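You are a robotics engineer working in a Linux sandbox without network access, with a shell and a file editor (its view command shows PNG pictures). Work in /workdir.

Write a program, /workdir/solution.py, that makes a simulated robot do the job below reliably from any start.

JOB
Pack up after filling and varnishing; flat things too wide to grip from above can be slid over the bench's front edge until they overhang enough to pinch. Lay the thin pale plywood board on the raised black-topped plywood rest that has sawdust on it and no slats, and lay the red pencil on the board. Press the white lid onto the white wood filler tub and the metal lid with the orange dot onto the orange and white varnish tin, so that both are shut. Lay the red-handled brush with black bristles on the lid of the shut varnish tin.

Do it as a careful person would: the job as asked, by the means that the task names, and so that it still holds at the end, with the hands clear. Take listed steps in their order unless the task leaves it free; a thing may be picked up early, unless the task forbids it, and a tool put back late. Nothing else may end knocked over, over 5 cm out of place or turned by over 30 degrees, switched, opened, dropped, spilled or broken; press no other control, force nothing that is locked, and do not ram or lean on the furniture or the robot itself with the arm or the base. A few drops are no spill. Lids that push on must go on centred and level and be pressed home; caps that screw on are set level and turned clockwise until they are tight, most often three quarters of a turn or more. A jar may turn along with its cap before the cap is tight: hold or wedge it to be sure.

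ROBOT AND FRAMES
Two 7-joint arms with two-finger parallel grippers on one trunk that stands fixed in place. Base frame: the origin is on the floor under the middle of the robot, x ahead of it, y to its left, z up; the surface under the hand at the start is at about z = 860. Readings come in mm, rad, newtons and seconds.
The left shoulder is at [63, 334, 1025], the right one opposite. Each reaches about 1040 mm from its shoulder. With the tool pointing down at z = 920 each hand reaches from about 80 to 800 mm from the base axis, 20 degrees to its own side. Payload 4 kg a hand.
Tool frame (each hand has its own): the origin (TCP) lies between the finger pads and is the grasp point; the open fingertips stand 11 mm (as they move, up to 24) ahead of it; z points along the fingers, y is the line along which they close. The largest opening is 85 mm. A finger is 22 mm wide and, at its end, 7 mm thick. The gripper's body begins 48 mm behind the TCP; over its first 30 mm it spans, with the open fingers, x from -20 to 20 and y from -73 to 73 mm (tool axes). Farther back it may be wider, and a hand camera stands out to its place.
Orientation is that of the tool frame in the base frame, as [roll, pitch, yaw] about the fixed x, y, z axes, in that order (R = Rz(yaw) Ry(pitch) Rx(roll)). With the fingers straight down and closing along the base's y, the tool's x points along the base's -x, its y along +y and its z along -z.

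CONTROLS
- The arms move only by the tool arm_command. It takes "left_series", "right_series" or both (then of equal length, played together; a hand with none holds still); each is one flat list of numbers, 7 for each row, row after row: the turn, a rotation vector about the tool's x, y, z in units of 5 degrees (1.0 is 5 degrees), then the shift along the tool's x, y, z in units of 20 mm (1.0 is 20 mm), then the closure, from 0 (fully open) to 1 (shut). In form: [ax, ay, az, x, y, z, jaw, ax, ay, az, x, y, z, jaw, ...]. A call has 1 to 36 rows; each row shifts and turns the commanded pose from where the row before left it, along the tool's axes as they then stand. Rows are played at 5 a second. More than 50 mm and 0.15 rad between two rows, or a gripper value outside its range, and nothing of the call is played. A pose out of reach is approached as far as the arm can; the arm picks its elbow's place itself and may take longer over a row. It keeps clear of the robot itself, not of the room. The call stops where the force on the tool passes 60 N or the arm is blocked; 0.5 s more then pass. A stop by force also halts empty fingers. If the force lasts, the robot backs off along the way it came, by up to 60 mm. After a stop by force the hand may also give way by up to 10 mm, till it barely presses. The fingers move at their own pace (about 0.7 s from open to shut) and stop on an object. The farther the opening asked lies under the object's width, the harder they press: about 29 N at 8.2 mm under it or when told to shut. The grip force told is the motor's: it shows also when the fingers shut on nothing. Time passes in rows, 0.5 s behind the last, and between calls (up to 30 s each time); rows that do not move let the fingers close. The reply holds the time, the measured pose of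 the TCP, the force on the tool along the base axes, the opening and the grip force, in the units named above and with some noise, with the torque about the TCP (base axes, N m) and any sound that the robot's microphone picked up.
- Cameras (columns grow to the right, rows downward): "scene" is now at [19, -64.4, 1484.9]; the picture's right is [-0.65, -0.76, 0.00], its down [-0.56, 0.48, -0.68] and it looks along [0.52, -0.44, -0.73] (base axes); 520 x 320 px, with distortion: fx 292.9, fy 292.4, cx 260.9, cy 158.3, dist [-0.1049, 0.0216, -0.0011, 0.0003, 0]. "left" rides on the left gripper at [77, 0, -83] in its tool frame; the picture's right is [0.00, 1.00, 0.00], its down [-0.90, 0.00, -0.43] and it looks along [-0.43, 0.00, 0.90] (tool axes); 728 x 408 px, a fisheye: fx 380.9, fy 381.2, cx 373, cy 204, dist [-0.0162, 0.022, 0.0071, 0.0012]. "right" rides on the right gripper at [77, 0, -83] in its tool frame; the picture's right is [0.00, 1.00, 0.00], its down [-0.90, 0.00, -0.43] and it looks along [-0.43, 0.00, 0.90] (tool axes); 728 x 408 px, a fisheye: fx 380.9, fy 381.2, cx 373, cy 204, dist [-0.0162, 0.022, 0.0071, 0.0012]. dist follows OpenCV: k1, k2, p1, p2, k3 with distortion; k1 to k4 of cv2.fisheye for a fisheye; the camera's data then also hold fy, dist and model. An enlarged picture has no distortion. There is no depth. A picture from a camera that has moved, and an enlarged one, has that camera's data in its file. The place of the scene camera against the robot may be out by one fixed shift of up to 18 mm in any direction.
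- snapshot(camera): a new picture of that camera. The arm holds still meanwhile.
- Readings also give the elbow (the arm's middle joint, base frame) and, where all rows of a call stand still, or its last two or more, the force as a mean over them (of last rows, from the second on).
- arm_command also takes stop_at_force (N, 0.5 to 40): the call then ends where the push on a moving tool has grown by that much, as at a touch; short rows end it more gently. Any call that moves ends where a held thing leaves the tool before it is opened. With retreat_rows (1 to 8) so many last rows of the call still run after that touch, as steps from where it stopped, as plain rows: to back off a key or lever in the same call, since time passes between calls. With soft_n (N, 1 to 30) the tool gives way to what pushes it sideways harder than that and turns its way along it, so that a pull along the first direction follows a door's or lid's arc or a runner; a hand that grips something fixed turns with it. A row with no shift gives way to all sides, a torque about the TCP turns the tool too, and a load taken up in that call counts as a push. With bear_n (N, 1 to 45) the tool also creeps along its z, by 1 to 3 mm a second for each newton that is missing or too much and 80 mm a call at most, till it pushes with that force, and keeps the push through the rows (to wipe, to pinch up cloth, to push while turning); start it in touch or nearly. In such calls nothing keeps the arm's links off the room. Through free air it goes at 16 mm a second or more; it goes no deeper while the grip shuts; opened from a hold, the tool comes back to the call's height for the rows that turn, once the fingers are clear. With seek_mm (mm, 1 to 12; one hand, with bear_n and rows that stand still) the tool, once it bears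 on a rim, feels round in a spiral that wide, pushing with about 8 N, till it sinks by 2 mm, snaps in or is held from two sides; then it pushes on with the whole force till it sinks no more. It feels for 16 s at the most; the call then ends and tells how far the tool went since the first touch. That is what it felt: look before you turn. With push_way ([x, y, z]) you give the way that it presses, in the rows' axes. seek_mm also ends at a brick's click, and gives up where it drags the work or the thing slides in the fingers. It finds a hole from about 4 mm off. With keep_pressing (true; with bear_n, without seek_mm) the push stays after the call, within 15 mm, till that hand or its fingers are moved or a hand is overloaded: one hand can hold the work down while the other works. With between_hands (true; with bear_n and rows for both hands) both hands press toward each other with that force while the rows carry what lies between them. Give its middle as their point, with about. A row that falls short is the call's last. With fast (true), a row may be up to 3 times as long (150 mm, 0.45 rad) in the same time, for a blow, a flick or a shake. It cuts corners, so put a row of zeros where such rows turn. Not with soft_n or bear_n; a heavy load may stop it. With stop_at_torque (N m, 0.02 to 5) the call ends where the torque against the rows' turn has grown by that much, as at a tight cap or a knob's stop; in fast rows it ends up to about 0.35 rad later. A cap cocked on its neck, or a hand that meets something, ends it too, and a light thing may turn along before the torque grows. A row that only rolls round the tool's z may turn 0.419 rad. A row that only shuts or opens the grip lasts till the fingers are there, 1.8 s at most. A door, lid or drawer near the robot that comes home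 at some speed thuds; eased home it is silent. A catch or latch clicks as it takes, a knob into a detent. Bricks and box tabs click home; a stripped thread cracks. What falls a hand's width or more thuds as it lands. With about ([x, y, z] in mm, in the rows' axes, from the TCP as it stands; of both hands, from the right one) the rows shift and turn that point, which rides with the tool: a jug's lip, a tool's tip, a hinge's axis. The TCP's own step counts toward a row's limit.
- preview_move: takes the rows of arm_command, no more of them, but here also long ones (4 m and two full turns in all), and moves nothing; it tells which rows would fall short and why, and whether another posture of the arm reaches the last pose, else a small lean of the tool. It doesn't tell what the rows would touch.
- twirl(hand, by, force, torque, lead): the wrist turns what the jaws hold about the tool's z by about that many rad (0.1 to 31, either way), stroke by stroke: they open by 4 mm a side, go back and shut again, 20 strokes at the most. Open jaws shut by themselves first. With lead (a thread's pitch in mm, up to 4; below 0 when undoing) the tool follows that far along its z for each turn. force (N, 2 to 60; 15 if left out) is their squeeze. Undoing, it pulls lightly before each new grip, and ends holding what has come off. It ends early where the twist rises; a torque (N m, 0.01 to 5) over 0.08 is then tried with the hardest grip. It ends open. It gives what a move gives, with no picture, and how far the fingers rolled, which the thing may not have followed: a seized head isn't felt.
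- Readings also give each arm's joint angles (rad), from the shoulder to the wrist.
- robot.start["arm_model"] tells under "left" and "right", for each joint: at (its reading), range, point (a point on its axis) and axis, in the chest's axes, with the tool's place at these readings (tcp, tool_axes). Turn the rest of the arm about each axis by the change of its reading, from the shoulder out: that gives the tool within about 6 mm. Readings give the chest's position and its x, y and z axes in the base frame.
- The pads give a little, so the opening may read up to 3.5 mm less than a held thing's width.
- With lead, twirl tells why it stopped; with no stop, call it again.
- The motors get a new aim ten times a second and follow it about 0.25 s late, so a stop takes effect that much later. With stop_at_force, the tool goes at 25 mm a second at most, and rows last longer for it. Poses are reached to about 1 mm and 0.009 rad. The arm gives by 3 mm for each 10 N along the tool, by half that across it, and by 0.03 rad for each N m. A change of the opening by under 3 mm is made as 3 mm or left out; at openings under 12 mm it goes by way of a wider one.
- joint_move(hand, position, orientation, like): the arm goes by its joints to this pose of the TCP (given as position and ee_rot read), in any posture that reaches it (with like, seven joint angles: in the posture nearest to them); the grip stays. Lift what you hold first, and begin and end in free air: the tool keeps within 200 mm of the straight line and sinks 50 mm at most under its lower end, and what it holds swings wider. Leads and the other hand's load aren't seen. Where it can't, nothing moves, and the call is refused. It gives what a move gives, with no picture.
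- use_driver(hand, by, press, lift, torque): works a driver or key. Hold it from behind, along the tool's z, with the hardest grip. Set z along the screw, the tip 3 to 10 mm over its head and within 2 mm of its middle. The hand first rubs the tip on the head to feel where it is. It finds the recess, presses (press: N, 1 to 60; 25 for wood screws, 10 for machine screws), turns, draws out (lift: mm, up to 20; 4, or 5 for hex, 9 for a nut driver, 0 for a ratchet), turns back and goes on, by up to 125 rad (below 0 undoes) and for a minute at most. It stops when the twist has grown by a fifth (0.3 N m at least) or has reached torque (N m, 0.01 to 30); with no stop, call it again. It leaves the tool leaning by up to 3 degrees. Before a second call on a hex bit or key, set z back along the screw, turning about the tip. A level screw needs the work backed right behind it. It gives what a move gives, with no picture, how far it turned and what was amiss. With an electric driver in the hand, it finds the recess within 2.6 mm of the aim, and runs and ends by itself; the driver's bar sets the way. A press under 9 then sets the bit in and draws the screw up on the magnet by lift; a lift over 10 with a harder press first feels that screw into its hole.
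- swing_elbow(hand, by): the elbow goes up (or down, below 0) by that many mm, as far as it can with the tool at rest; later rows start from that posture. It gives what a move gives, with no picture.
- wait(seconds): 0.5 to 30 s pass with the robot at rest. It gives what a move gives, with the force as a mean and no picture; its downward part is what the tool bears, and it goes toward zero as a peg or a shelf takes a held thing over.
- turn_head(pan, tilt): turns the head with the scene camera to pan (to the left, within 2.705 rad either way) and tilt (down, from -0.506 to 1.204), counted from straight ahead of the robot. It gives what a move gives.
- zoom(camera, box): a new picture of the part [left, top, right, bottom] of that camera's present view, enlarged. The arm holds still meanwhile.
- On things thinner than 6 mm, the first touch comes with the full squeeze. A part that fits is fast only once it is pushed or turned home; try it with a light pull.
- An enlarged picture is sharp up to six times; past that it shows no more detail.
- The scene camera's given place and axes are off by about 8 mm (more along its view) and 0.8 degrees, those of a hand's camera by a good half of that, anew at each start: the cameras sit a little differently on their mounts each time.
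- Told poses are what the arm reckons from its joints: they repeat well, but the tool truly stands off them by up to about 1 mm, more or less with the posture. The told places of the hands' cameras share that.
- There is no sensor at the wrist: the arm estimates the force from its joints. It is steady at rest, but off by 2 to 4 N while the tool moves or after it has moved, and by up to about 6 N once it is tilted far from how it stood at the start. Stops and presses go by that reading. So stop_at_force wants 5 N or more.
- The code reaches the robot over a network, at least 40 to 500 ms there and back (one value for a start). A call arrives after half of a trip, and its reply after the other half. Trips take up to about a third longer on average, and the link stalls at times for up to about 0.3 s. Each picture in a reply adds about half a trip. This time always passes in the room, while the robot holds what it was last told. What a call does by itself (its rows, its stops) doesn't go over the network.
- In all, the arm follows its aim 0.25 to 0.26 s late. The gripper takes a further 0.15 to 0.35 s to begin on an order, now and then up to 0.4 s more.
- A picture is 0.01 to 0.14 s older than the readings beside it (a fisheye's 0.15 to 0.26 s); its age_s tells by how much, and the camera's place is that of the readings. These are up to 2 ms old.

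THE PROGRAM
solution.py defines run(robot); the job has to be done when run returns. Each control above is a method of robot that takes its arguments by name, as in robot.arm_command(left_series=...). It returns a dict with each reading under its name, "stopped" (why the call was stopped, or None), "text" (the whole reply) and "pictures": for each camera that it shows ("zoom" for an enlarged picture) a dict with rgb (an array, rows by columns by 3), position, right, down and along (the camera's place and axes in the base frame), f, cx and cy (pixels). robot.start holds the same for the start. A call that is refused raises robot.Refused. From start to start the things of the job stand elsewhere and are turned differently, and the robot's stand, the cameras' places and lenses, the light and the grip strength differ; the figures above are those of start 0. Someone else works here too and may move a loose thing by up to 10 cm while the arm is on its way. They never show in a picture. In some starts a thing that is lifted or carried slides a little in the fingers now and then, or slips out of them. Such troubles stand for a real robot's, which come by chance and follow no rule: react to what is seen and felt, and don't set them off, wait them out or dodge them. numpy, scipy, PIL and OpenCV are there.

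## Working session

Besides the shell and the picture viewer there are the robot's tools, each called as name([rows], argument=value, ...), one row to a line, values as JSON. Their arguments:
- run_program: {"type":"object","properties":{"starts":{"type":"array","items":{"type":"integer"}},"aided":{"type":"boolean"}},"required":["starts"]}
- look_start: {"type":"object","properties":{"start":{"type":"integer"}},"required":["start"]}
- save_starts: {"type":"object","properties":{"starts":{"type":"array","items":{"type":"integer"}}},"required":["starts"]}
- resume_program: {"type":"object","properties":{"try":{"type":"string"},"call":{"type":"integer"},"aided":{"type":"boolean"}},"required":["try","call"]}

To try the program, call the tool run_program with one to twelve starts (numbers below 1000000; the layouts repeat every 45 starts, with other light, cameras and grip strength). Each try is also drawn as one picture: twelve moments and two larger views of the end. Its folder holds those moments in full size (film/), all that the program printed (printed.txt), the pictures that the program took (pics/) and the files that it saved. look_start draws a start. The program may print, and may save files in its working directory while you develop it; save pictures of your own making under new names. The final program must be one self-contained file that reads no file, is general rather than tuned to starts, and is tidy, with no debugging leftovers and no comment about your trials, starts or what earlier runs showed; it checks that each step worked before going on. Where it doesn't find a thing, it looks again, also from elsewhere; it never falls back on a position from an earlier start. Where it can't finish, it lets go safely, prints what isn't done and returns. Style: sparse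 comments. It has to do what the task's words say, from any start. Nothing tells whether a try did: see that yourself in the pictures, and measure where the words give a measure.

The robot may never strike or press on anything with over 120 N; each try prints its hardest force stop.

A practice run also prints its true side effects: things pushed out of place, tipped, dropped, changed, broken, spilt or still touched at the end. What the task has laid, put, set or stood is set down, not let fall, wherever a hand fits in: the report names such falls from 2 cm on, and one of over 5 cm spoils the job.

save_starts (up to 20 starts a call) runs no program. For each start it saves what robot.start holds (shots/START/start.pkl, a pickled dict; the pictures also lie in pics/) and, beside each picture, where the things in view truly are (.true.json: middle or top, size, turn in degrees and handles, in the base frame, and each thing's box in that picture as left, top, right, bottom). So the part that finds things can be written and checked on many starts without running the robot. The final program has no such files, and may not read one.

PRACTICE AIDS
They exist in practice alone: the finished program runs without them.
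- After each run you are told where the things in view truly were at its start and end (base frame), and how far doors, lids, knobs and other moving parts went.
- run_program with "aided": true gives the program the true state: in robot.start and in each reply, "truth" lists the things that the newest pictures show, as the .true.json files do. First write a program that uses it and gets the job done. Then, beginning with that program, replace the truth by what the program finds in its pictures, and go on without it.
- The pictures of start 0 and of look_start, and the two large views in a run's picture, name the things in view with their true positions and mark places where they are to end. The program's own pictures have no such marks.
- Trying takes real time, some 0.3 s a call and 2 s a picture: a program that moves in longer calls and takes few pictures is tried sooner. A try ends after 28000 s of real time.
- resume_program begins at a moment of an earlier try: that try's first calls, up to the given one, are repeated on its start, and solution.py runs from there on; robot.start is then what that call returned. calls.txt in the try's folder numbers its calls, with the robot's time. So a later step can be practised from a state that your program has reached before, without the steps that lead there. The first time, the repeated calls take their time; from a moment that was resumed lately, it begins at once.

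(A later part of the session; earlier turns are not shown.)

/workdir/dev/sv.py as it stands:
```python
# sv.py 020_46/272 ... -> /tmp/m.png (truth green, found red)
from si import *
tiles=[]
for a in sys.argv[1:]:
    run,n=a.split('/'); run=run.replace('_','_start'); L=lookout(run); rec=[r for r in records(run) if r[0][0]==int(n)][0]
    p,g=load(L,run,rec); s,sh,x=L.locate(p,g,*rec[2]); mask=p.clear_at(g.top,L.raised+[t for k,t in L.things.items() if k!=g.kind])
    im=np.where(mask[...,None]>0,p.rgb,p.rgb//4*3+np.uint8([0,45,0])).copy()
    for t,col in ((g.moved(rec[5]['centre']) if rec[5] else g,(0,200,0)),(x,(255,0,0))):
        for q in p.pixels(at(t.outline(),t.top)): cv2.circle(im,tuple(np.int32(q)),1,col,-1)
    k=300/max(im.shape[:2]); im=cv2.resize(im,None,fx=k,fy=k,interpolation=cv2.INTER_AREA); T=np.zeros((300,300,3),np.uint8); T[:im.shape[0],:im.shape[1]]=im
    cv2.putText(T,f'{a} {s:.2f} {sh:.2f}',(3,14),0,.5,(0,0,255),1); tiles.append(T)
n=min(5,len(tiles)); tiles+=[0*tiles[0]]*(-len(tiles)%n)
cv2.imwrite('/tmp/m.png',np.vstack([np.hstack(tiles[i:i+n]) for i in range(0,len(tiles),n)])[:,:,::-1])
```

run_program(starts=[213,215,218,219,220,221,222,223,181,182,184,207], aided=true)

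```text
start 213: the program ran to its end; ended at 823 s after 548 calls; force stops 0; side effects: none; picture: runs/029_start213/film.png
truly, at the start (base frame, mm): plywood shim middle [654.0, 62.0, 864.0], turned -90.0 degrees; left plywood rest top [560.0, 330.0, 970.0], turned -90.0 degrees; wood filler tub middle [725.0, -120.0, 917.0], turned 86.0 degrees; wood varnish tin middle [803.0, -373.0, 918.0], turned 36.0 degrees; glue brush middle [572.0, -374.0, 867.0], turned 168.0 degrees; lid middle [510.0, -270.0, 862.0], turned -90.0 degrees; pencil middle [579.0, -169.0, 864.0], turned 0.0 degrees; filler tub lid middle [510.0, -100.0, 865.0], turned -90.0 degrees; sanded pine slat middle [484.0, -652.0, 980.0], turned -90.0 degrees; sanded pine slat middle [513.0, -652.0, 1000.0], turned -90.0 degrees; spare clamp pad middle [675.0, 187.0, 974.0], turned -65.0 degrees; rough cut pine slat middle [543.0, -658.0, 1020.0], turned -90.0 degrees; sanded pine slat middle [525.0, -656.0, 980.0], turned -90.0 degrees
truly, at the end (base frame, mm): plywood shim middle [557.0, 325.0, 974.0], turned -57.0 degrees; left plywood rest top [560.0, 330.0, 970.0], turned -90.0 degrees; wood filler tub middle [726.0, -120.0, 917.0], turned 86.0 degrees; wood varnish tin middle [803.0, -373.0, 918.0], turned 36.0 degrees; glue brush middle [806.0, -373.0, 987.0], turned 144.0 degrees; lid middle [801.0, -370.0, 979.0], turned -102.0 degrees; pencil middle [554.0, 323.0, 983.0], turned 33.0 degrees
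truly, parts that move: toolbox latch turns from 0 (shut) to 100 (open) degrees: 0 at the start, 0 to 0 on the way, 0 at the end; white spray bottle trigger turns from 0 (shut) to 22 (open) degrees: -0 at the start, -0 to -0 on the way, -0 at the end; bar clamp jaw slides from -16 (shut) to 227 (open) mm: -0.6 at the start, -0.6 to -0.6 on the way, -0.6 at the end; bar clamp jaw slides from -10 (shut) to 230 (open) mm: -0.6 at the start, -0.6 to -0.6 on the way, -0.6 at the end; toolbox handle turns from 0 (shut) to 90 (open) degrees: -0 at the start, -0 to -0 on the way, -0 at the end; toolbox lid turns from 0 (shut) to 105 (open) degrees: -0 at the start, -0 to -0 on the way, -0 at the end; blue spray bottle trigger turns from 0 (shut) to 22 (open) degrees: -0 at the start, -0 to -0 on the way, -0 at the end; bar clamp screw handle turns from -180 (shut) to 1440 (open) degrees: 0 at the start, 0 to 0 on the way, 0 at the end

start 215: the program ran to its end; ended at 971 s after 476 calls; force stops 0; side effects: none; picture: runs/029_start215/film.png
truly, at the start (base frame, mm): plywood shim middle [554.0, 62.0, 864.0], turned -90.0 degrees; left plywood rest top [460.0, 330.0, 970.0], turned -90.0 degrees; wood filler tub middle [644.0, -183.0, 917.0], turned 19.0 degrees; wood varnish tin middle [743.0, -493.0, 918.0], turned 31.0 degrees; glue brush middle [564.0, -323.0, 867.0], turned 142.0 degrees; lid middle [410.0, -270.0, 862.0], turned -90.0 degrees; pencil middle [570.0, -85.0, 864.0], turned 172.0 degrees; spare clamp pad middle [575.0, 187.0, 974.0], turned -65.0 degrees; filler tub lid middle [410.0, -100.0, 865.0], turned -90.0 degrees; sanded pine slat middle [413.0, -652.0, 1000.0], turned -90.0 degrees; rough cut pine slat middle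 [443.0, -658.0, 1020.0], turned -90.0 degrees; sanded pine slat middle [384.0, -652.0, 980.0], turned -90.0 degrees; rough cut pine slat middle [484.0, -654.0, 1020.0], turned -90.0 degrees; sanded pine slat middle [425.0, -656.0, 980.0], turned -90.0 degrees; sanded pine slat middle [455.0, -661.0, 1000.0], turned -90.0 degrees; sanded pine slat middle [467.0, -652.0, 980.0], turned -90.0 degrees
truly, at the end (base frame, mm): plywood shim middle [458.0, 322.0, 974.0], turned -58.0 degrees; left plywood rest top [460.0, 330.0, 970.0], turned -90.0 degrees; wood filler tub middle [647.0, -183.0, 917.0], turned 20.0 degrees; wood varnish tin middle [743.0, -493.0, 918.0], turned 31.0 degrees; glue brush middle [745.0, -496.0, 988.0], turned 133.0 degrees; lid middle [743.0, -493.0, 979.0], turned -118.0 degrees; pencil middle [463.0, 325.0, 983.0], turned -148.0 degrees; sanded pine slat middle [384.0, -652.0, 980.0], turned -90.0 degrees; sanded pine slat middle [413.0, -652.0, 1000.0], turned -90.0 degrees; rough cut pine slat middle [443.0, -658.0, 1020.0], turned -90.0 degrees; sanded pine slat middle [425.0, -656.0, 980.0], turned -90.0 degrees; sanded pine slat middle [455.0, -661.0, 1000.0], turned -90.0 degrees; rough cut pine slat middle [484.0, -654.0, 1020.0], turned -90.0 degrees; sanded pine slat middle [467.0, -652.0, 980.0], turned -90.0 degrees
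truly, parts that move: white spray bottle trigger turns from 0 (shut) to 22 (open) degrees: -0 at the start, -0 to -0 on the way, -0 at the end; toolbox latch turns from 0 (shut) to 100 (open) degrees: 0 at the start, 0 to 0 on the way, 0 at the end; blue spray bottle trigger turns from 0 (shut) to 22 (open) degrees: -0 at the start, -0 to -0 on the way, -0 at the end; toolbox handle turns from 0 (shut) to 90 (open) degrees: -0 at the start, -0 to -0 on the way, -0 at the end; toolbox lid turns from 0 (shut) to 105 (open) degrees: -0 at the start, -0 to -0 on the way, -0 at the end; bar clamp jaw slides from -10 (shut) to 230 (open) mm: -0.6 at the start, -0.6 to -0.6 on the way, -0.6 at the end; bar clamp jaw slides from -16 (shut) to 227 (open) mm: -0.6 at the start, -0.6 to -0.6 on the way, -0.6 at the end; bar clamp screw handle turns from -180 (shut) to 1440 (open) degrees: 0 at the start, 0 to 0 on the way, 0 at the end

start 218: the program ran to its end; ended at 695 s after 419 calls; force stops 0; side effects: none; picture: runs/029_start218/film.png
truly, at the start (base frame, mm): plywood shim middle [654.0, 12.0, 864.0], turned -90.0 degrees; left plywood rest top [560.0, 280.0, 970.0], turned -90.0 degrees; wood filler tub middle [829.0, -165.0, 917.0], turned -108.0 degrees; wood varnish tin middle [751.0, -295.0, 918.0], turned -12.0 degrees; glue brush middle [731.0, -433.0, 867.0], turned -179.0 degrees; lid middle [510.0, -320.0, 862.0], turned -90.0 degrees; pencil middle [705.0, -91.0, 864.0], turned -175.0 degrees; spare clamp pad middle [675.0, 137.0, 974.0], turned -65.0 degrees; filler tub lid middle [510.0, -150.0, 865.0], turned -90.0 degrees
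truly, at the end (base frame, mm): plywood shim middle [553.0, 272.0, 974.0], turned -79.0 degrees; left plywood rest top [560.0, 280.0, 970.0], turned -90.0 degrees; wood filler tub middle [830.0, -165.0, 917.0], turned -108.0 degrees; wood varnish tin middle [751.0, -295.0, 918.0], turned -12.0 degrees; glue brush middle [753.0, -293.0, 987.0], turned 171.0 degrees; lid middle [748.0, -294.0, 979.0], turned -91.0 degrees; pencil middle [557.0, 273.0, 983.0], turned -166.0 degrees
truly, parts that move: toolbox latch turns from 0 (shut) to 100 (open) degrees: 0 at the start, 0 to 0 on the way, 0 at the end; toolbox handle turns from 0 (shut) to 90 (open) degrees: -0 at the start, -0 to -0 on the way, -0 at the end; bar clamp jaw slides from -16 (shut) to 227 (open) mm: -0.6 at the start, -0.6 to -0.6 on the way, -0.6 at the end; bar clamp jaw slides from -10 (shut) to 230 (open) mm: -0.6 at the start, -0.6 to -0.6 on the way, -0.6 at the end; bar clamp screw handle turns from -180 (shut) to 1440 (open) degrees: 0 at the start, 0 to 0 on the way, 0 at the end; white spray bottle trigger turns from 0 (shut) to 22 (open) degrees: -0 at the start, -0 to -0 on the way, -0 at the end; toolbox lid turns from 0 (shut) to 105 (open) degrees: -0 at the start, -0 to -0 on the way, -0 at the end; bar clamp screw handle turns from -180 (shut) to 1440 (open) degrees: 0 at the start, 0 to 0 on the way, 0 at the end

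start 219: the program ran to its end; ended at 1032 s after 557 calls; force stops 0; side effects: none; picture: runs/029_start219/film.png
truly, at the start (base frame, mm): plywood shim middle [654.0, 12.0, 864.0], turned -90.0 degrees; left plywood rest top [560.0, 280.0, 970.0], turned -90.0 degrees; wood filler tub middle [715.0, -159.0, 917.0], turned 19.0 degrees; wood varnish tin middle [854.0, -445.0, 918.0], turned 63.0 degrees; glue brush middle [769.0, -285.0, 867.0], turned 165.0 degrees; lid middle [510.0, -320.0, 862.0], turned -90.0 degrees; pencil middle [582.0, -298.0, 864.0], turned 87.0 degrees; spare clamp pad middle [675.0, 137.0, 974.0], turned -65.0 degrees; filler tub lid middle [510.0, -150.0, 865.0], turned -90.0 degrees
truly, at the end (base frame, mm): plywood shim middle [502.0, 238.0, 974.0], turned -58.0 degrees; left plywood rest top [560.0, 280.0, 970.0], turned -90.0 degrees; wood filler tub middle [715.0, -159.0, 917.0], turned 19.0 degrees; wood varnish tin middle [854.0, -445.0, 918.0], turned 63.0 degrees; glue brush middle [769.0, -285.0, 867.0], turned 165.0 degrees; lid middle [510.0, -320.0, 862.0], turned -90.0 degrees; pencil middle [582.0, -298.0, 864.0], turned 87.0 degrees
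truly, parts that move: toolbox latch turns from 0 (shut) to 100 (open) degrees: 0 at the start, 0 to 0 on the way, 0 at the end; toolbox handle turns from 0 (shut) to 90 (open) degrees: -0 at the start, -0 to -0 on the way, -0 at the end; blue spray bottle trigger turns from 0 (shut) to 22 (open) degrees: -0 at the start, -0 to -0 on the way, -0 at the end; white spray bottle trigger turns from 0 (shut) to 22 (open) degrees: -0 at the start, -0 to -0 on the way, -0 at the end; toolbox lid turns from 0 (shut) to 105 (open) degrees: -0 at the start, -0 to -0 on the way, -0 at the end; bar clamp jaw slides from -16 (shut) to 227 (open) mm: -0.6 at the start, -0.6 to -0.6 on the way, -0.6 at the end; bar clamp jaw slides from -10 (shut) to 230 (open) mm: -0.6 at the start, -0.6 to -0.6 on the way, -0.6 at the end; bar clamp screw handle turns from -180 (shut) to 1440 (open) degrees: 0 at the start, 0 to 0 on the way, 0 at the end
Not done: lay the board on the rest, lay the pencil on the board, shut the filler tub, shut the varnish tin, lay the brush on the tin (the board is nowhere to be seen).

start 220: the program ran to its end; ended at 792 s after 471 calls; force stops 0; side effects: none; picture: runs/029_start220/film.png
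truly, at the start (base frame, mm): plywood shim middle [654.0, 62.0, 864.0], turned -90.0 degrees; left plywood rest top [560.0, 330.0, 970.0], turned -90.0 degrees; wood filler tub middle [743.0, -111.0, 917.0], turned 176.0 degrees; wood varnish tin middle [875.0, -378.0, 918.0], turned 45.0 degrees; glue brush middle [718.0, -350.0, 867.0], turned -59.0 degrees; lid middle [510.0, -270.0, 862.0], turned -90.0 degrees; pencil middle [640.0, -110.0, 864.0], turned -90.0 degrees; toolbox handle middle [767.0, 658.0, 1072.0], turned to -0.0 degrees (shut 0.0, open 90.0); toolbox latch middle [763.0, 593.0, 1009.0], turned to 0.0 degrees (shut 0.0, open 100.0); alcohol bottle cap middle [760.0, 475.0, 1014.0], turned -55.0 degrees; toolbox lid middle [770.0, 700.0, 1049.0], turned to -0.0 degrees (shut 0.0, open 105.0); filler tub lid middle [510.0, -100.0, 865.0], turned -90.0 degrees; rubbing alcohol bottle middle [760.0, 475.0, 939.0], turned -55.0 degrees; black toolbox middle [770.0, 700.0, 927.0], turned -4.0 degrees; blue spray bottle trigger middle [875.0, 520.0, 1056.0], turned to -0.0 degrees (shut 0.0, open 22.0); hand brush middle [530.0, 980.0, 899.0], turned -84.0 degrees
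truly, at the end (base frame, mm): plywood shim middle [559.0, 323.0, 974.0], turned -58.0 degrees; left plywood rest top [560.0, 330.0, 970.0], turned -90.0 degrees; wood filler tub middle [744.0, -111.0, 917.0], turned 176.0 degrees; wood varnish tin middle [875.0, -378.0, 918.0], turned 45.0 degrees; glue brush middle [872.0, -377.0, 988.0], turned -29.0 degrees; lid middle [875.0, -378.0, 979.0], turned -75.0 degrees; pencil middle [564.0, 327.0, 983.0], turned -147.0 degrees
truly, parts that move: toolbox handle turns from 0 (shut) to 90 (open) degrees: -0 at the start, -0 to -0 on the way, -0 at the end; toolbox latch turns from 0 (shut) to 100 (open) degrees: 0 at the start, 0 to 0 on the way, 0 at the end; toolbox lid turns from 0 (shut) to 105 (open) degrees: -0 at the start, -0 to -0 on the way, -0 at the end; blue spray bottle trigger turns from 0 (shut) to 22 (open) degrees: -0 at the start, -0 to -0 on the way, -0 at the end; bar clamp jaw slides from -16 (shut) to 227 (open) mm: -0.6 at the start, -0.6 to -0.6 on the way, -0.6 at the end; bar clamp jaw slides from -10 (shut) to 230 (open) mm: -0.6 at the start, -0.6 to -0.6 on the way, -0.6 at the end; white spray bottle trigger turns from 0 (shut) to 22 (open) degrees: -0 at the start, -0 to -0 on the way, -0 at the end

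start 221: the program ran to its end; ended at 1084 s after 696 calls; force stops 0; side effects: none; picture: runs/029_start221/film.png
truly, at the start (base frame, mm): plywood shim middle [554.0, 12.0, 864.0], turned -90.0 degrees; left plywood rest top [460.0, 280.0, 970.0], turned -90.0 degrees; wood filler tub middle [664.0, -219.0, 917.0], turned -157.0 degrees; wood varnish tin middle [745.0, -435.0, 918.0], turned -123.0 degrees; glue brush middle [560.0, -359.0, 867.0], turned 88.0 degrees; lid middle [410.0, -320.0, 862.0], turned -90.0 degrees; pencil middle [484.0, -194.0, 864.0], turned 93.0 degrees; spare clamp pad middle [575.0, 137.0, 974.0], turned -65.0 degrees; rough cut pine slat middle [443.0, -708.0, 1020.0], turned -90.0 degrees; rough cut pine slat middle [484.0, -704.0, 1020.0], turned -90.0 degrees; sanded pine slat middle [413.0, -702.0, 1000.0], turned -90.0 degrees; rough cut pine slat middle [526.0, -704.0, 1020.0], turned -90.0 degrees; sanded pine slat middle [455.0, -711.0, 1000.0], turned -90.0 degrees; sanded pine slat middle [467.0, -702.0, 980.0], turned -90.0 degrees; sanded pine slat middle [425.0, -706.0, 980.0], turned -90.0 degrees; sanded pine slat middle [384.0, -702.0, 980.0], turned -90.0 degrees
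truly, at the end (base frame, mm): plywood shim middle [462.0, 274.0, 974.0], turned -58.0 degrees; left plywood rest top [460.0, 280.0, 970.0], turned -90.0 degrees; wood filler tub middle [667.0, -220.0, 917.0], turned -157.0 degrees; wood varnish tin middle [745.0, -435.0, 918.0], turned -123.0 degrees; glue brush middle [747.0, -442.0, 987.0], turned 138.0 degrees; lid middle [743.0, -438.0, 979.0], turned -76.0 degrees; pencil middle [468.0, 278.0, 983.0], turned -148.0 degrees; sanded pine slat middle [384.0, -702.0, 980.0], turned -90.0 degrees; sanded pine slat middle [413.0, -702.0, 1000.0], turned -90.0 degrees; rough cut pine slat middle [443.0, -708.0, 1020.0], turned -90.0 degrees; sanded pine slat middle [425.0, -706.0, 980.0], turned -90.0 degrees; sanded pine slat middle [455.0, -711.0, 1000.0], turned -90.0 degrees; rough cut pine slat middle [484.0, -704.0, 1020.0], turned -90.0 degrees; sanded pine slat middle [467.0, -702.0, 980.0], turned -90.0 degrees
truly, parts that move: toolbox latch turns from 0 (shut) to 100 (open) degrees: 0 at the start, 0 to 0 on the way, 0 at the end; white spray bottle trigger turns from 0 (shut) to 22 (open) degrees: -0 at the start, -0 to -0 on the way, -0 at the end; blue spray bottle trigger turns from 0 (shut) to 22 (open) degrees: -0 at the start, -0 to -0 on the way, -0 at the end; toolbox handle turns from 0 (shut) to 90 (open) degrees: -0 at the start, -0 to -0 on the way, -0 at the end; bar clamp screw handle turns from -180 (shut) to 1440 (open) degrees: 0 at the start, 0 to 0 on the way, 0 at the end; toolbox lid turns from 0 (shut) to 105 (open) degrees: -0 at the start, -0 to -0 on the way, -0 at the end; bar clamp jaw slides from -16 (shut) to 227 (open) mm: -0.6 at the start, -0.6 to -0.6 on the way, -0.6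 at the end; bar clamp jaw slides from -10 (shut) to 230 (open) mm: -0.6 at the start, -0.6 to -0.6 on the way, -0.6 at the end

start 222: the program ran to its end; ended at 865 s after 458 calls; force stops 0; side effects: none; picture: runs/029_start222/film.png
truly, at the start (base frame, mm): plywood shim middle [554.0, 62.0, 864.0], turned -90.0 degrees; left plywood rest top [460.0, 330.0, 970.0], turned -90.0 degrees; wood filler tub middle [635.0, -157.0, 917.0], turned -42.0 degrees; wood varnish tin middle [550.0, -372.0, 918.0], turned 175.0 degrees; glue brush middle [662.0, -448.0, 867.0], turned -86.0 degrees; lid middle [410.0, -270.0, 862.0], turned -90.0 degrees; pencil middle [515.0, -151.0, 864.0], turned -112.0 degrees; spare clamp pad middle [575.0, 187.0, 974.0], turned -65.0 degrees; filler tub lid middle [410.0, -100.0, 865.0], turned -90.0 degrees; sanded pine slat middle [413.0, -652.0, 1000.0], turned -90.0 degrees; rough cut pine slat middle [443.0, -658.0, 1020.0], turned -90.0 degrees; sanded pine slat middle [384.0, -652.0, 980.0], turned -90.0 degrees; rough cut pine slat middle [484.0, -654.0, 1020.0], turned -90.0 degrees; sanded pine slat middle [425.0, -656.0, 980.0], turned -90.0 degrees; sanded pine slat middle [455.0, -661.0, 1000.0], turned -90.0 degrees; sanded pine slat middle [467.0, -652.0, 980.0], turned -90.0 degrees
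truly, at the end (base frame, mm): plywood shim middle [460.0, 324.0, 974.0], turned -58.0 degrees; left plywood rest top [460.0, 330.0, 970.0], turned -90.0 degrees; wood filler tub middle [637.0, -158.0, 917.0], turned -42.0 degrees; wood varnish tin middle [550.0, -372.0, 918.0], turned 175.0 degrees; glue brush middle [550.0, -369.0, 988.0], turned -96.0 degrees; lid middle [550.0, -372.0, 979.0], turned -90.0 degrees; pencil middle [466.0, 328.0, 983.0], turned -148.0 degrees; sanded pine slat middle [384.0, -652.0, 980.0], turned -90.0 degrees; sanded pine slat middle [413.0, -652.0, 1000.0], turned -90.0 degrees; rough cut pine slat middle [443.0, -658.0, 1020.0], turned -90.0 degrees; sanded pine slat middle [425.0, -656.0, 980.0], turned -90.0 degrees; sanded pine slat middle [455.0, -661.0, 1000.0], turned -90.0 degrees; rough cut pine slat middle [484.0, -654.0, 1020.0], turned -90.0 degrees; sanded pine slat middle [467.0, -652.0, 980.0], turned -90.0 degrees
truly, parts that move: toolbox latch turns from 0 (shut) to 100 (open) degrees: 0 at the start, 0 to 0 on the way, 0 at the end; blue spray bottle trigger turns from 0 (shut) to 22 (open) degrees: -0 at the start, -0 to -0 on the way, -0 at the end; toolbox handle turns from 0 (shut) to 90 (open) degrees: -0 at the start, -0 to -0 on the way, -0 at the end; toolbox lid turns from 0 (shut) to 105 (open) degrees: -0 at the start, -0 to -0 on the way, -0 at the end; white spray bottle trigger turns from 0 (shut) to 22 (open) degrees: -0 at the start, -0 to -0 on the way, -0 at the end; bar clamp jaw slides from -10 (shut) to 230 (open) mm: -0.6 at the start, -0.6 to -0.6 on the way, -0.6 at the end; bar clamp jaw slides from -16 (shut) to 227 (open) mm: -0.6 at the start, -0.6 to -0.6 on the way, -0.6 at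 the end

start 223: the program ran to its end; ended at 819 s after 468 calls; force stops 0; side effects: none; picture: runs/029_start223/film.png
truly, at the start (base frame, mm): plywood shim middle [554.0, 112.0, 864.0], turned -90.0 degrees; left plywood rest top [460.0, 380.0, 970.0], turned -90.0 degrees; wood filler tub middle [648.0, -27.0, 917.0], turned -4.0 degrees; wood varnish tin middle [763.0, -353.0, 918.0], turned 107.0 degrees; glue brush middle [548.0, -267.0, 867.0], turned 74.0 degrees; lid middle [410.0, -220.0, 862.0], turned -90.0 degrees; pencil middle [557.0, -105.0, 864.0], turned -4.0 degrees; spare clamp pad middle [575.0, 237.0, 974.0], turned -65.0 degrees; filler tub lid middle [410.0, -50.0, 865.0], turned -90.0 degrees
truly, at the end (base frame, mm): plywood shim middle [460.0, 374.0, 974.0], turned -60.0 degrees; left plywood rest top [460.0, 380.0, 970.0], turned -90.0 degrees; wood filler tub middle [650.0, -27.0, 917.0], turned -3.0 degrees; wood varnish tin middle [763.0, -353.0, 918.0], turned 107.0 degrees; glue brush middle [767.0, -356.0, 988.0], turned 144.0 degrees; lid middle [763.0, -353.0, 979.0], turned -87.0 degrees; pencil middle [454.0, 371.0, 983.0], turned 30.0 degrees; sanded pine slat middle [384.0, -602.0, 980.0], turned -90.0 degrees; sanded pine slat middle [413.0, -602.0, 1000.0], turned -90.0 degrees; rough cut pine slat middle [443.0, -608.0, 1020.0], turned -90.0 degrees; sanded pine slat middle [425.0, -606.0, 980.0], turned -90.0 degrees; sanded pine slat middle [455.0, -611.0, 1000.0], turned -90.0 degrees; rough cut pine slat middle [484.0, -604.0, 1020.0], turned -90.0 degrees; sanded pine slat middle [467.0, -602.0, 980.0], turned -90.0 degrees
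truly, parts that move: toolbox latch turns from 0 (shut) to 100 (open) degrees: 0 at the start, 0 to 0 on the way, 0 at the end; toolbox handle turns from 0 (shut) to 90 (open) degrees: -0 at the start, -0 to -0 on the way, -0 at the end; toolbox lid turns from 0 (shut) to 105 (open) degrees: -0 at the start, -0 to -0 on the way, -0 at the end; blue spray bottle trigger turns from 0 (shut) to 22 (open) degrees: -0 at the start, -0 to -0 on the way, -0 at the end; bar clamp jaw slides from -10 (shut) to 230 (open) mm: -0.6 at the start, -0.6 to -0.6 on the way, -0.6 at the end; bar clamp jaw slides from -16 (shut) to 227 (open) mm: -0.6 at the start, -0.6 to -0.6 on the way, -0.6 at the end; white spray bottle trigger turns from 0 (shut) to 22 (open) degrees: -0 at the start, -0 to -0 on the way, -0 at the end; bar clamp screw handle turns from -180 (shut) to 1440 (open) degrees: 0 at the start, 0 to 0 on the way, 0 at the end

start 181: the program ran to its end; ended at 769 s after 406 calls; force stops 0; side effects: none; picture: runs/029_start181/film.png
truly, at the start (base frame, mm): plywood shim middle [604.0, 62.0, 864.0], turned -90.0 degrees; left plywood rest top [510.0, 330.0, 970.0], turned -90.0 degrees; wood filler tub middle [773.0, -165.0, 917.0], turned 113.0 degrees; wood varnish tin middle [720.0, -290.0, 918.0], turned -90.0 degrees; glue brush middle [720.0, -407.0, 867.0], turned -13.0 degrees; lid middle [460.0, -270.0, 862.0], turned -90.0 degrees; pencil middle [624.0, -118.0, 864.0], turned 80.0 degrees; spare clamp pad middle [625.0, 187.0, 974.0], turned -65.0 degrees; filler tub lid middle [460.0, -100.0, 865.0], turned -90.0 degrees; white pail middle [730.0, 228.0, 903.0], turned -90.0 degrees
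truly, at the end (base frame, mm): plywood shim middle [514.0, 328.0, 974.0], turned -56.0 degrees; left plywood rest top [510.0, 330.0, 970.0], turned -90.0 degrees; wood filler tub middle [773.0, -165.0, 917.0], turned 113.0 degrees; wood varnish tin middle [720.0, -290.0, 918.0], turned -90.0 degrees; glue brush middle [714.0, -289.0, 987.0], turned -23.0 degrees; lid middle [717.0, -290.0, 979.0], turned -92.0 degrees; pencil middle [518.0, 332.0, 983.0], turned -146.0 degrees; sanded pine slat middle [434.0, -652.0, 980.0], turned -90.0 degrees; sanded pine slat middle [463.0, -652.0, 1000.0], turned -90.0 degrees; rough cut pine slat middle [493.0, -658.0, 1020.0], turned -90.0 degrees; sanded pine slat middle [475.0, -656.0, 980.0], turned -90.0 degrees
truly, parts that move: toolbox latch turns from 0 (shut) to 100 (open) degrees: 0 at the start, 0 to 0 on the way, 0 at the end; toolbox handle turns from 0 (shut) to 90 (open) degrees: -0 at the start, -0 to -0 on the way, -0 at the end; blue spray bottle trigger turns from 0 (shut) to 22 (open) degrees: -0 at the start, -0 to -0 on the way, -0 at the end; toolbox lid turns from 0 (shut) to 105 (open) degrees: -0 at the start, -0 to -0 on the way, -0 at the end; white spray bottle trigger turns from 0 (shut) to 22 (open) degrees: -0 at the start, -0 to -0 on the way, -0 at the end; bar clamp jaw slides from -16 (shut) to 227 (open) mm: -0.6 at the start, -0.6 to -0.6 on the way, -0.6 at the end; bar clamp jaw slides from -10 (shut) to 230 (open) mm: -0.6 at the start, -0.6 to -0.6 on the way, -0.6 at the end; bar clamp screw handle turns from -180 (shut) to 1440 (open) degrees: 0 at the start, 0 to 0 on the way, 0 at the end

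start 182: the program ran to its end; ended at 804 s after 483 calls; force stops 0; side effects: none; picture: runs/029_start182/film.png
truly, at the start (base frame, mm): plywood shim middle [554.0, 12.0, 864.0], turned -90.0 degrees; left plywood rest top [460.0, 280.0, 970.0], turned -90.0 degrees; wood filler tub middle [674.0, -178.0, 917.0], turned 151.0 degrees; wood varnish tin middle [725.0, -451.0, 918.0], turned -169.0 degrees; glue brush middle [711.0, -308.0, 867.0], turned 167.0 degrees; lid middle [410.0, -320.0, 862.0], turned -90.0 degrees; pencil middle [550.0, -263.0, 864.0], turned -90.0 degrees; spare clamp pad middle [575.0, 137.0, 974.0], turned -65.0 degrees; filler tub lid middle [410.0, -150.0, 865.0], turned -90.0 degrees; sanded pine slat middle [413.0, -702.0, 1000.0], turned -90.0 degrees; rough cut pine slat middle [443.0, -708.0, 1020.0], turned -90.0 degrees; rough cut pine slat middle [484.0, -704.0, 1020.0], turned -90.0 degrees; white pail middle [680.0, 178.0, 903.0], turned -90.0 degrees; sanded pine slat middle [384.0, -702.0, 980.0], turned -90.0 degrees; sanded pine slat middle [455.0, -711.0, 1000.0], turned -90.0 degrees; sanded pine slat middle [425.0, -706.0, 980.0], turned -90.0 degrees
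truly, at the end (base frame, mm): plywood shim middle [460.0, 279.0, 974.0], turned -56.0 degrees; left plywood rest top [460.0, 280.0, 970.0], turned -90.0 degrees; wood filler tub middle [676.0, -179.0, 917.0], turned 151.0 degrees; wood varnish tin middle [725.0, -451.0, 918.0], turned -169.0 degrees; glue brush middle [725.0, -455.0, 987.0], turned 120.0 degrees; lid middle [723.0, -451.0, 979.0], turned -89.0 degrees; pencil middle [465.0, 281.0, 983.0], turned -145.0 degrees; sanded pine slat middle [384.0, -702.0, 980.0], turned -90.0 degrees; sanded pine slat middle [413.0, -702.0, 1000.0], turned -90.0 degrees; rough cut pine slat middle [443.0, -708.0, 1020.0], turned -90.0 degrees; sanded pine slat middle [425.0, -706.0, 980.0], turned -90.0 degrees; sanded pine slat middle [455.0, -711.0, 1000.0], turned -90.0 degrees; rough cut pine slat middle [484.0, -704.0, 1020.0], turned -90.0 degrees; sanded pine slat middle [467.0, -702.0, 980.0], turned -90.0 degrees
truly, parts that move: toolbox latch turns from 0 (shut) to 100 (open) degrees: 0 at the start, 0 to 0 on the way, 0 at the end; blue spray bottle trigger turns from 0 (shut) to 22 (open) degrees: -0 at the start, -0 to -0 on the way, -0 at the end; toolbox handle turns from 0 (shut) to 90 (open) degrees: -0 at the start, -0 to -0 on the way, -0 at the end; white spray bottle trigger turns from 0 (shut) to 22 (open) degrees: -0 at the start, -0 to -0 on the way, -0 at the end; toolbox lid turns from 0 (shut) to 105 (open) degrees: -0 at the start, -0 to -0 on the way, -0 at the end; bar clamp screw handle turns from -180 (shut) to 1440 (open) degrees: 0 at the start, 0 to 0 on the way, 0 at the end; bar clamp jaw slides from -16 (shut) to 227 (open) mm: -0.6 at the start, -0.6 to -0.6 on the way, -0.6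 at the end; bar clamp screw handle turns from -180 (shut) to 1440 (open) degrees: 0 at the start, 0 to 0 on the way, 0 at the end

start 184: the program ran to its end; ended at 753 s after 452 calls; force stops 0; side effects: none; picture: runs/029_start184/film.png
truly, at the start (base frame, mm): plywood shim middle [604.0, 62.0, 864.0], turned -90.0 degrees; left plywood rest top [510.0, 330.0, 970.0], turned -90.0 degrees; wood filler tub middle [633.0, -137.0, 917.0], turned -141.0 degrees; wood varnish tin middle [742.0, -411.0, 918.0], turned 85.0 degrees; glue brush middle [595.0, -318.0, 867.0], turned -96.0 degrees; lid middle [460.0, -270.0, 862.0], turned -90.0 degrees; pencil middle [457.0, -196.0, 864.0], turned 172.0 degrees; spare clamp pad middle [625.0, 187.0, 974.0], turned -65.0 degrees; filler tub lid middle [460.0, -100.0, 865.0], turned -90.0 degrees; white pail middle [730.0, 228.0, 903.0], turned -90.0 degrees
truly, at the end (base frame, mm): plywood shim middle [513.0, 328.0, 974.0], turned -57.0 degrees; left plywood rest top [510.0, 330.0, 970.0], turned -90.0 degrees; wood filler tub middle [635.0, -137.0, 917.0], turned -141.0 degrees; wood varnish tin middle [743.0, -412.0, 918.0], turned 85.0 degrees; glue brush middle [738.0, -410.0, 987.0], turned -27.0 degrees; lid middle [740.0, -412.0, 979.0], turned -105.0 degrees; pencil middle [521.0, 333.0, 983.0], turned -147.0 degrees; sanded pine slat middle [434.0, -652.0, 980.0], turned -90.0 degrees; sanded pine slat middle [463.0, -652.0, 1000.0], turned -90.0 degrees; rough cut pine slat middle [493.0, -658.0, 1020.0], turned -90.0 degrees; sanded pine slat middle [475.0, -656.0, 980.0], turned -90.0 degrees
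truly, parts that move: toolbox latch turns from 0 (shut) to 100 (open) degrees: 0 at the start, 0 to 0 on the way, 0 at the end; white spray bottle trigger turns from 0 (shut) to 22 (open) degrees: -0 at the start, -0 to -0 on the way, -0 at the end; blue spray bottle trigger turns from 0 (shut) to 22 (open) degrees: -0 at the start, -0 to -0 on the way, -0 at the end; toolbox handle turns from 0 (shut) to 90 (open) degrees: -0 at the start, -0 to -0 on the way, -0 at the end; bar clamp jaw slides from -16 (shut) to 227 (open) mm: -0.6 at the start, -0.6 to -0.6 on the way, -0.6 at the end; toolbox lid turns from 0 (shut) to 105 (open) degrees: -0 at the start, -0 to -0 on the way, -0 at the end; bar clamp jaw slides from -10 (shut) to 230 (open) mm: -0.6 at the start, -0.6 to -0.6 on the way, -0.6 at the end; bar clamp screw handle turns from -180 (shut) to 1440 (open) degrees: 0 at the start, 0 to 0 on the way, 0 at the end

start 207: the program ran to its end; ended at 1068 s after 591 calls; force stops 0; side effects: none; picture: runs/029_start207/film.png
truly, at the start (base frame, mm): plywood shim middle [554.0, 62.0, 864.0], turned -90.0 degrees; left plywood rest top [460.0, 330.0, 970.0], turned -90.0 degrees; wood filler tub middle [609.0, -114.0, 917.0], turned 88.0 degrees; wood varnish tin middle [738.0, -217.0, 918.0], turned -83.0 degrees; glue brush middle [566.0, -346.0, 867.0], turned -90.0 degrees; lid middle [410.0, -270.0, 862.0], turned -90.0 degrees; pencil middle [540.0, -110.0, 864.0], turned -90.0 degrees; filler tub lid middle [410.0, -100.0, 865.0], turned -90.0 degrees; spare clamp pad middle [575.0, 187.0, 974.0], turned -65.0 degrees; sanded pine slat middle [413.0, -652.0, 1000.0], turned -90.0 degrees; rough cut pine slat middle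 [443.0, -658.0, 1020.0], turned -90.0 degrees; rough cut pine slat middle [484.0, -654.0, 1020.0], turned -90.0 degrees; sanded pine slat middle [384.0, -652.0, 980.0], turned -90.0 degrees; sanded pine slat middle [425.0, -656.0, 980.0], turned -90.0 degrees; sanded pine slat middle [467.0, -652.0, 980.0], turned -90.0 degrees; sanded pine slat middle [455.0, -661.0, 1000.0], turned -90.0 degrees
truly, at the end (base frame, mm): plywood shim middle [462.0, 328.0, 974.0], turned -61.0 degrees; left plywood rest top [460.0, 330.0, 970.0], turned -90.0 degrees; wood filler tub middle [610.0, -114.0, 917.0], turned 88.0 degrees; wood varnish tin middle [738.0, -217.0, 918.0], turned -83.0 degrees; glue brush middle [728.0, -216.0, 987.0], turned -22.0 degrees; lid middle [735.0, -219.0, 979.0], turned -58.0 degrees; pencil middle [457.0, 324.0, 983.0], turned 28.0 degrees; sanded pine slat middle [384.0, -652.0, 980.0], turned -90.0 degrees; sanded pine slat middle [413.0, -652.0, 1000.0], turned -90.0 degrees; rough cut pine slat middle [443.0, -658.0, 1020.0], turned -90.0 degrees; sanded pine slat middle [425.0, -656.0, 980.0], turned -90.0 degrees; sanded pine slat middle [455.0, -661.0, 1000.0], turned -90.0 degrees; rough cut pine slat middle [484.0, -654.0, 1020.0], turned -90.0 degrees; sanded pine slat middle [467.0, -652.0, 980.0], turned -90.0 degrees
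truly, parts that move: toolbox latch turns from 0 (shut) to 100 (open) degrees: 0 at the start, 0 to 0 on the way, 0 at the end; toolbox handle turns from 0 (shut) to 90 (open) degrees: -0 at the start, -0 to -0 on the way, -0 at the end; toolbox lid turns from 0 (shut) to 105 (open) degrees: -0 at the start, -0 to -0 on the way, -0 at the end; blue spray bottle trigger turns from 0 (shut) to 22 (open) degrees: -0 at the start, -0 to -0 on the way, -0 at the end; bar clamp screw handle turns from -180 (shut) to 1440 (open) degrees: 0 at the start, 0 to 0 on the way, 0 at the end; bar clamp screw handle turns from -180 (shut) to 1440 (open) degrees: 0 at the start, 0 to 0 on the way, 0 at the end; bar clamp jaw slides from -10 (shut) to 230 (open) mm: -0.6 at the start, -0.6 to -0.6 on the way, -0.6 at the end; bar clamp jaw slides from -16 (shut) to 227 (open) mm: -0.6 at the start, -0.6 to -0.6 on the way, -0.6 at the end
```

```bash
cd /workdir; for r in runs/029*; do echo -n "${r##*t}:$(grep -c 'HEARD snap' $r/out.txt)/$(grep -c '^! ' $r/out.txt) "; done; echo; grep "SEE.*board" runs/029_start219/out.txt | sed 's/  */ /g; s/score //; s/share //' | head -34 | cut -c1-100; cd dev; N=$(grep "SEE.*r40 <board.*z970" ../runs/029_start219/out.txt | head -3 | awk '{print "029_219/"$2}'); python sv.py $N
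```

```text
181:2/0 182:2/1 184:2/0 207:2/2 213:2/5 215:2/1 218:2/0 219:0/4 220:2/0 221:2/3 222:2/0 223:2/0 
 SEE 48 right r600 <board 634.9 124.1 -11 z860> 0.25 0.34 off 391.4 err [-19.1 112.1 0.5]
 SEE 23 left r600 <board 654.7 12.0 0 z860> 0.62 0.88 off 244.3 err [ 0.7 -0. 0.5]
 SEE 89 right r40 <board 655.9 10.5 1 z860> 0.64 0.90 off 2.0 err [ 1.9 -1.5 0.5]
 SEE 100 scene r55 <board 662.6 13.9 -0 z860> 0.77 0.87 off 6.4 err [8.6 1.9 0.5]
 SEE 107 scene r16 <board 654.4 10.1 0 z860> 0.78 0.89 off 1.6 err [ 0.4 -1.9 0.5]
 SEE 111 right r40 <board 657.4 9.7 1 z860> 0.63 0.90 off 1.8 err [ 3.4 -2.3 0.5]
 SEE 116 right r16 <board 653.2 10.9 0 z860> 0.49 0.62 off 4.5 err [-0.8 -1.1 0.5]
 SEE 118 right r16 <board 650.6 10.5 1 z860> 0.47 0.60 off 6.7 err [-3.4 -1.5 0.5]
 SEE 124 right r40 <board 507.3 13.6 2 z860> 0.46 0.86 off 6.0 err [3.3 0.6 0.5]
 SEE 135 right r64 <board 504.6 240.5 32 z1035> 0.00 0.00 off 0.0 err [ 2.6 2.5 -0.5]
 SEE 136 scene r64 <board 493.4 228.5 31 z1035> 0.70 0.93 off 11.5 err [-8.6 -9.5 0.5] near 0.64 0.9
 SEE 148 right r40 <board 504.2 237.9 32 z970> 0.35 1.00 off 2.9 err [ 2.2 -0.1 0.5]
 SEE 149 right r600 <board 504.1 237.7 32 z970> 0.35 1.00 off 86.4 err [ 2.1 -0.3 0.5]
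 SEE 153 right r40 <board 504.9 237.7 32 z970> 0.32 1.00 off 0.7 err [ 2.9 -0.3 0.5]
 SEE 157 scene r600 <board 498.7 120.4 -90 z860> 0.40 0.62 off 424.9 err [ -3.3 -117.6 -109.5]
 SEE 157 scene r600 <board 501.5 233.6 32 z970> 0.79 1.00 off 68.0 err [-0.5 -4.4 0.5]
 SEE 177 right r40 <board 503.4 237.7 32 z970> 0.33 1.00 off 4.3 err [ 1.4 -0.3 0.5]
 SEE 180 right r40 <board 499.1 154.1 -90 z860> 0.06 0.44 off 33.2 err [ -2.9 -83.9 -109.5]
 SEE 181 scene r600 <board 499.5 -265.1 90 z860> 0.50 0.60 off 201.2 err [ -2.5 -503.1 -109.5]
 SEE 184 right r40 <board 501.0 -249.8 90 z860> 0.03 1.00 off 15.7 err [ -1. -487.8 -109.5]
 SEE 185 scene r600 <board 816.0 -240.8 -11 z860> 0.31 0.46 off 103.6 err [ 314. -478.8 -109.5]
 SEE 186 scene r600 <board 493.9 -402.0 -90 z860> 0.50 0.81 off 281.3 err [ -8.1 -640. -109.5]
 SEE 189 right r40 <board 496.5 -425.3 -92 z860> 0.09 0.76 off 24.6 err [ -5.5 -663.3 -109.5]
 SEE 190 scene r600 <board 871.1 -597.4 -31 z860> 0.43 0.48 off 332.7 err [ 369.1 -835.4 -109.5]
 SEE 191 scene r600 <board 494.2 122.6 -90 z860> 0.41 0.66 off 427.7 err [ -7.8 -115.4 -109.5]
 SEE 191 scene r600 <board 500.8 235.5 31 z970> 0.69 0.83 off 67.4 err [-1.2 -2.5 0.5]
 SEE 196 right r40 <board 503.4 238.1 32 z970> 0.37 1.00 off 3.9 err [1.4 0.1 0.5]
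 SEE 201 right r40 <board 498.4 153.7 -90 z860> 0.06 0.44 off 30.7 err [ -3.6 -84.3 -109.5]
 SEE 202 scene r600 <board 548.8 264.7 31 z970> 0.28 0.30 off 31.7 err [46.8 26.7 0.5]
 SEE 203 scene r600 <board 493.9 108.0 90 z860> 0.66 0.45 off 414.4 err [ -8.1 -130. -109.5]
 SEE 203 scene r600 <board 501.9 233.2 32 z970> 0.78 0.94 off 67.9 err [-0.1 -4.8 0.5]
 SEE 208 right r40 <board 500.8 235.8 32 z970> 0.36 1.00 off 3.1 err [-1.2 -2.2 0.5]
 SEE 209 scene r600 <board 825.0 41.6 7 z860> 0.28 0.39 off 339.0 err [ 323. -196.4 -109.5]
 SEE 209 scene r600 <board 497.4 233.2 31 z970> 0.80 0.52 off 70.0 err [-4.6 -4.8 0.5]
```

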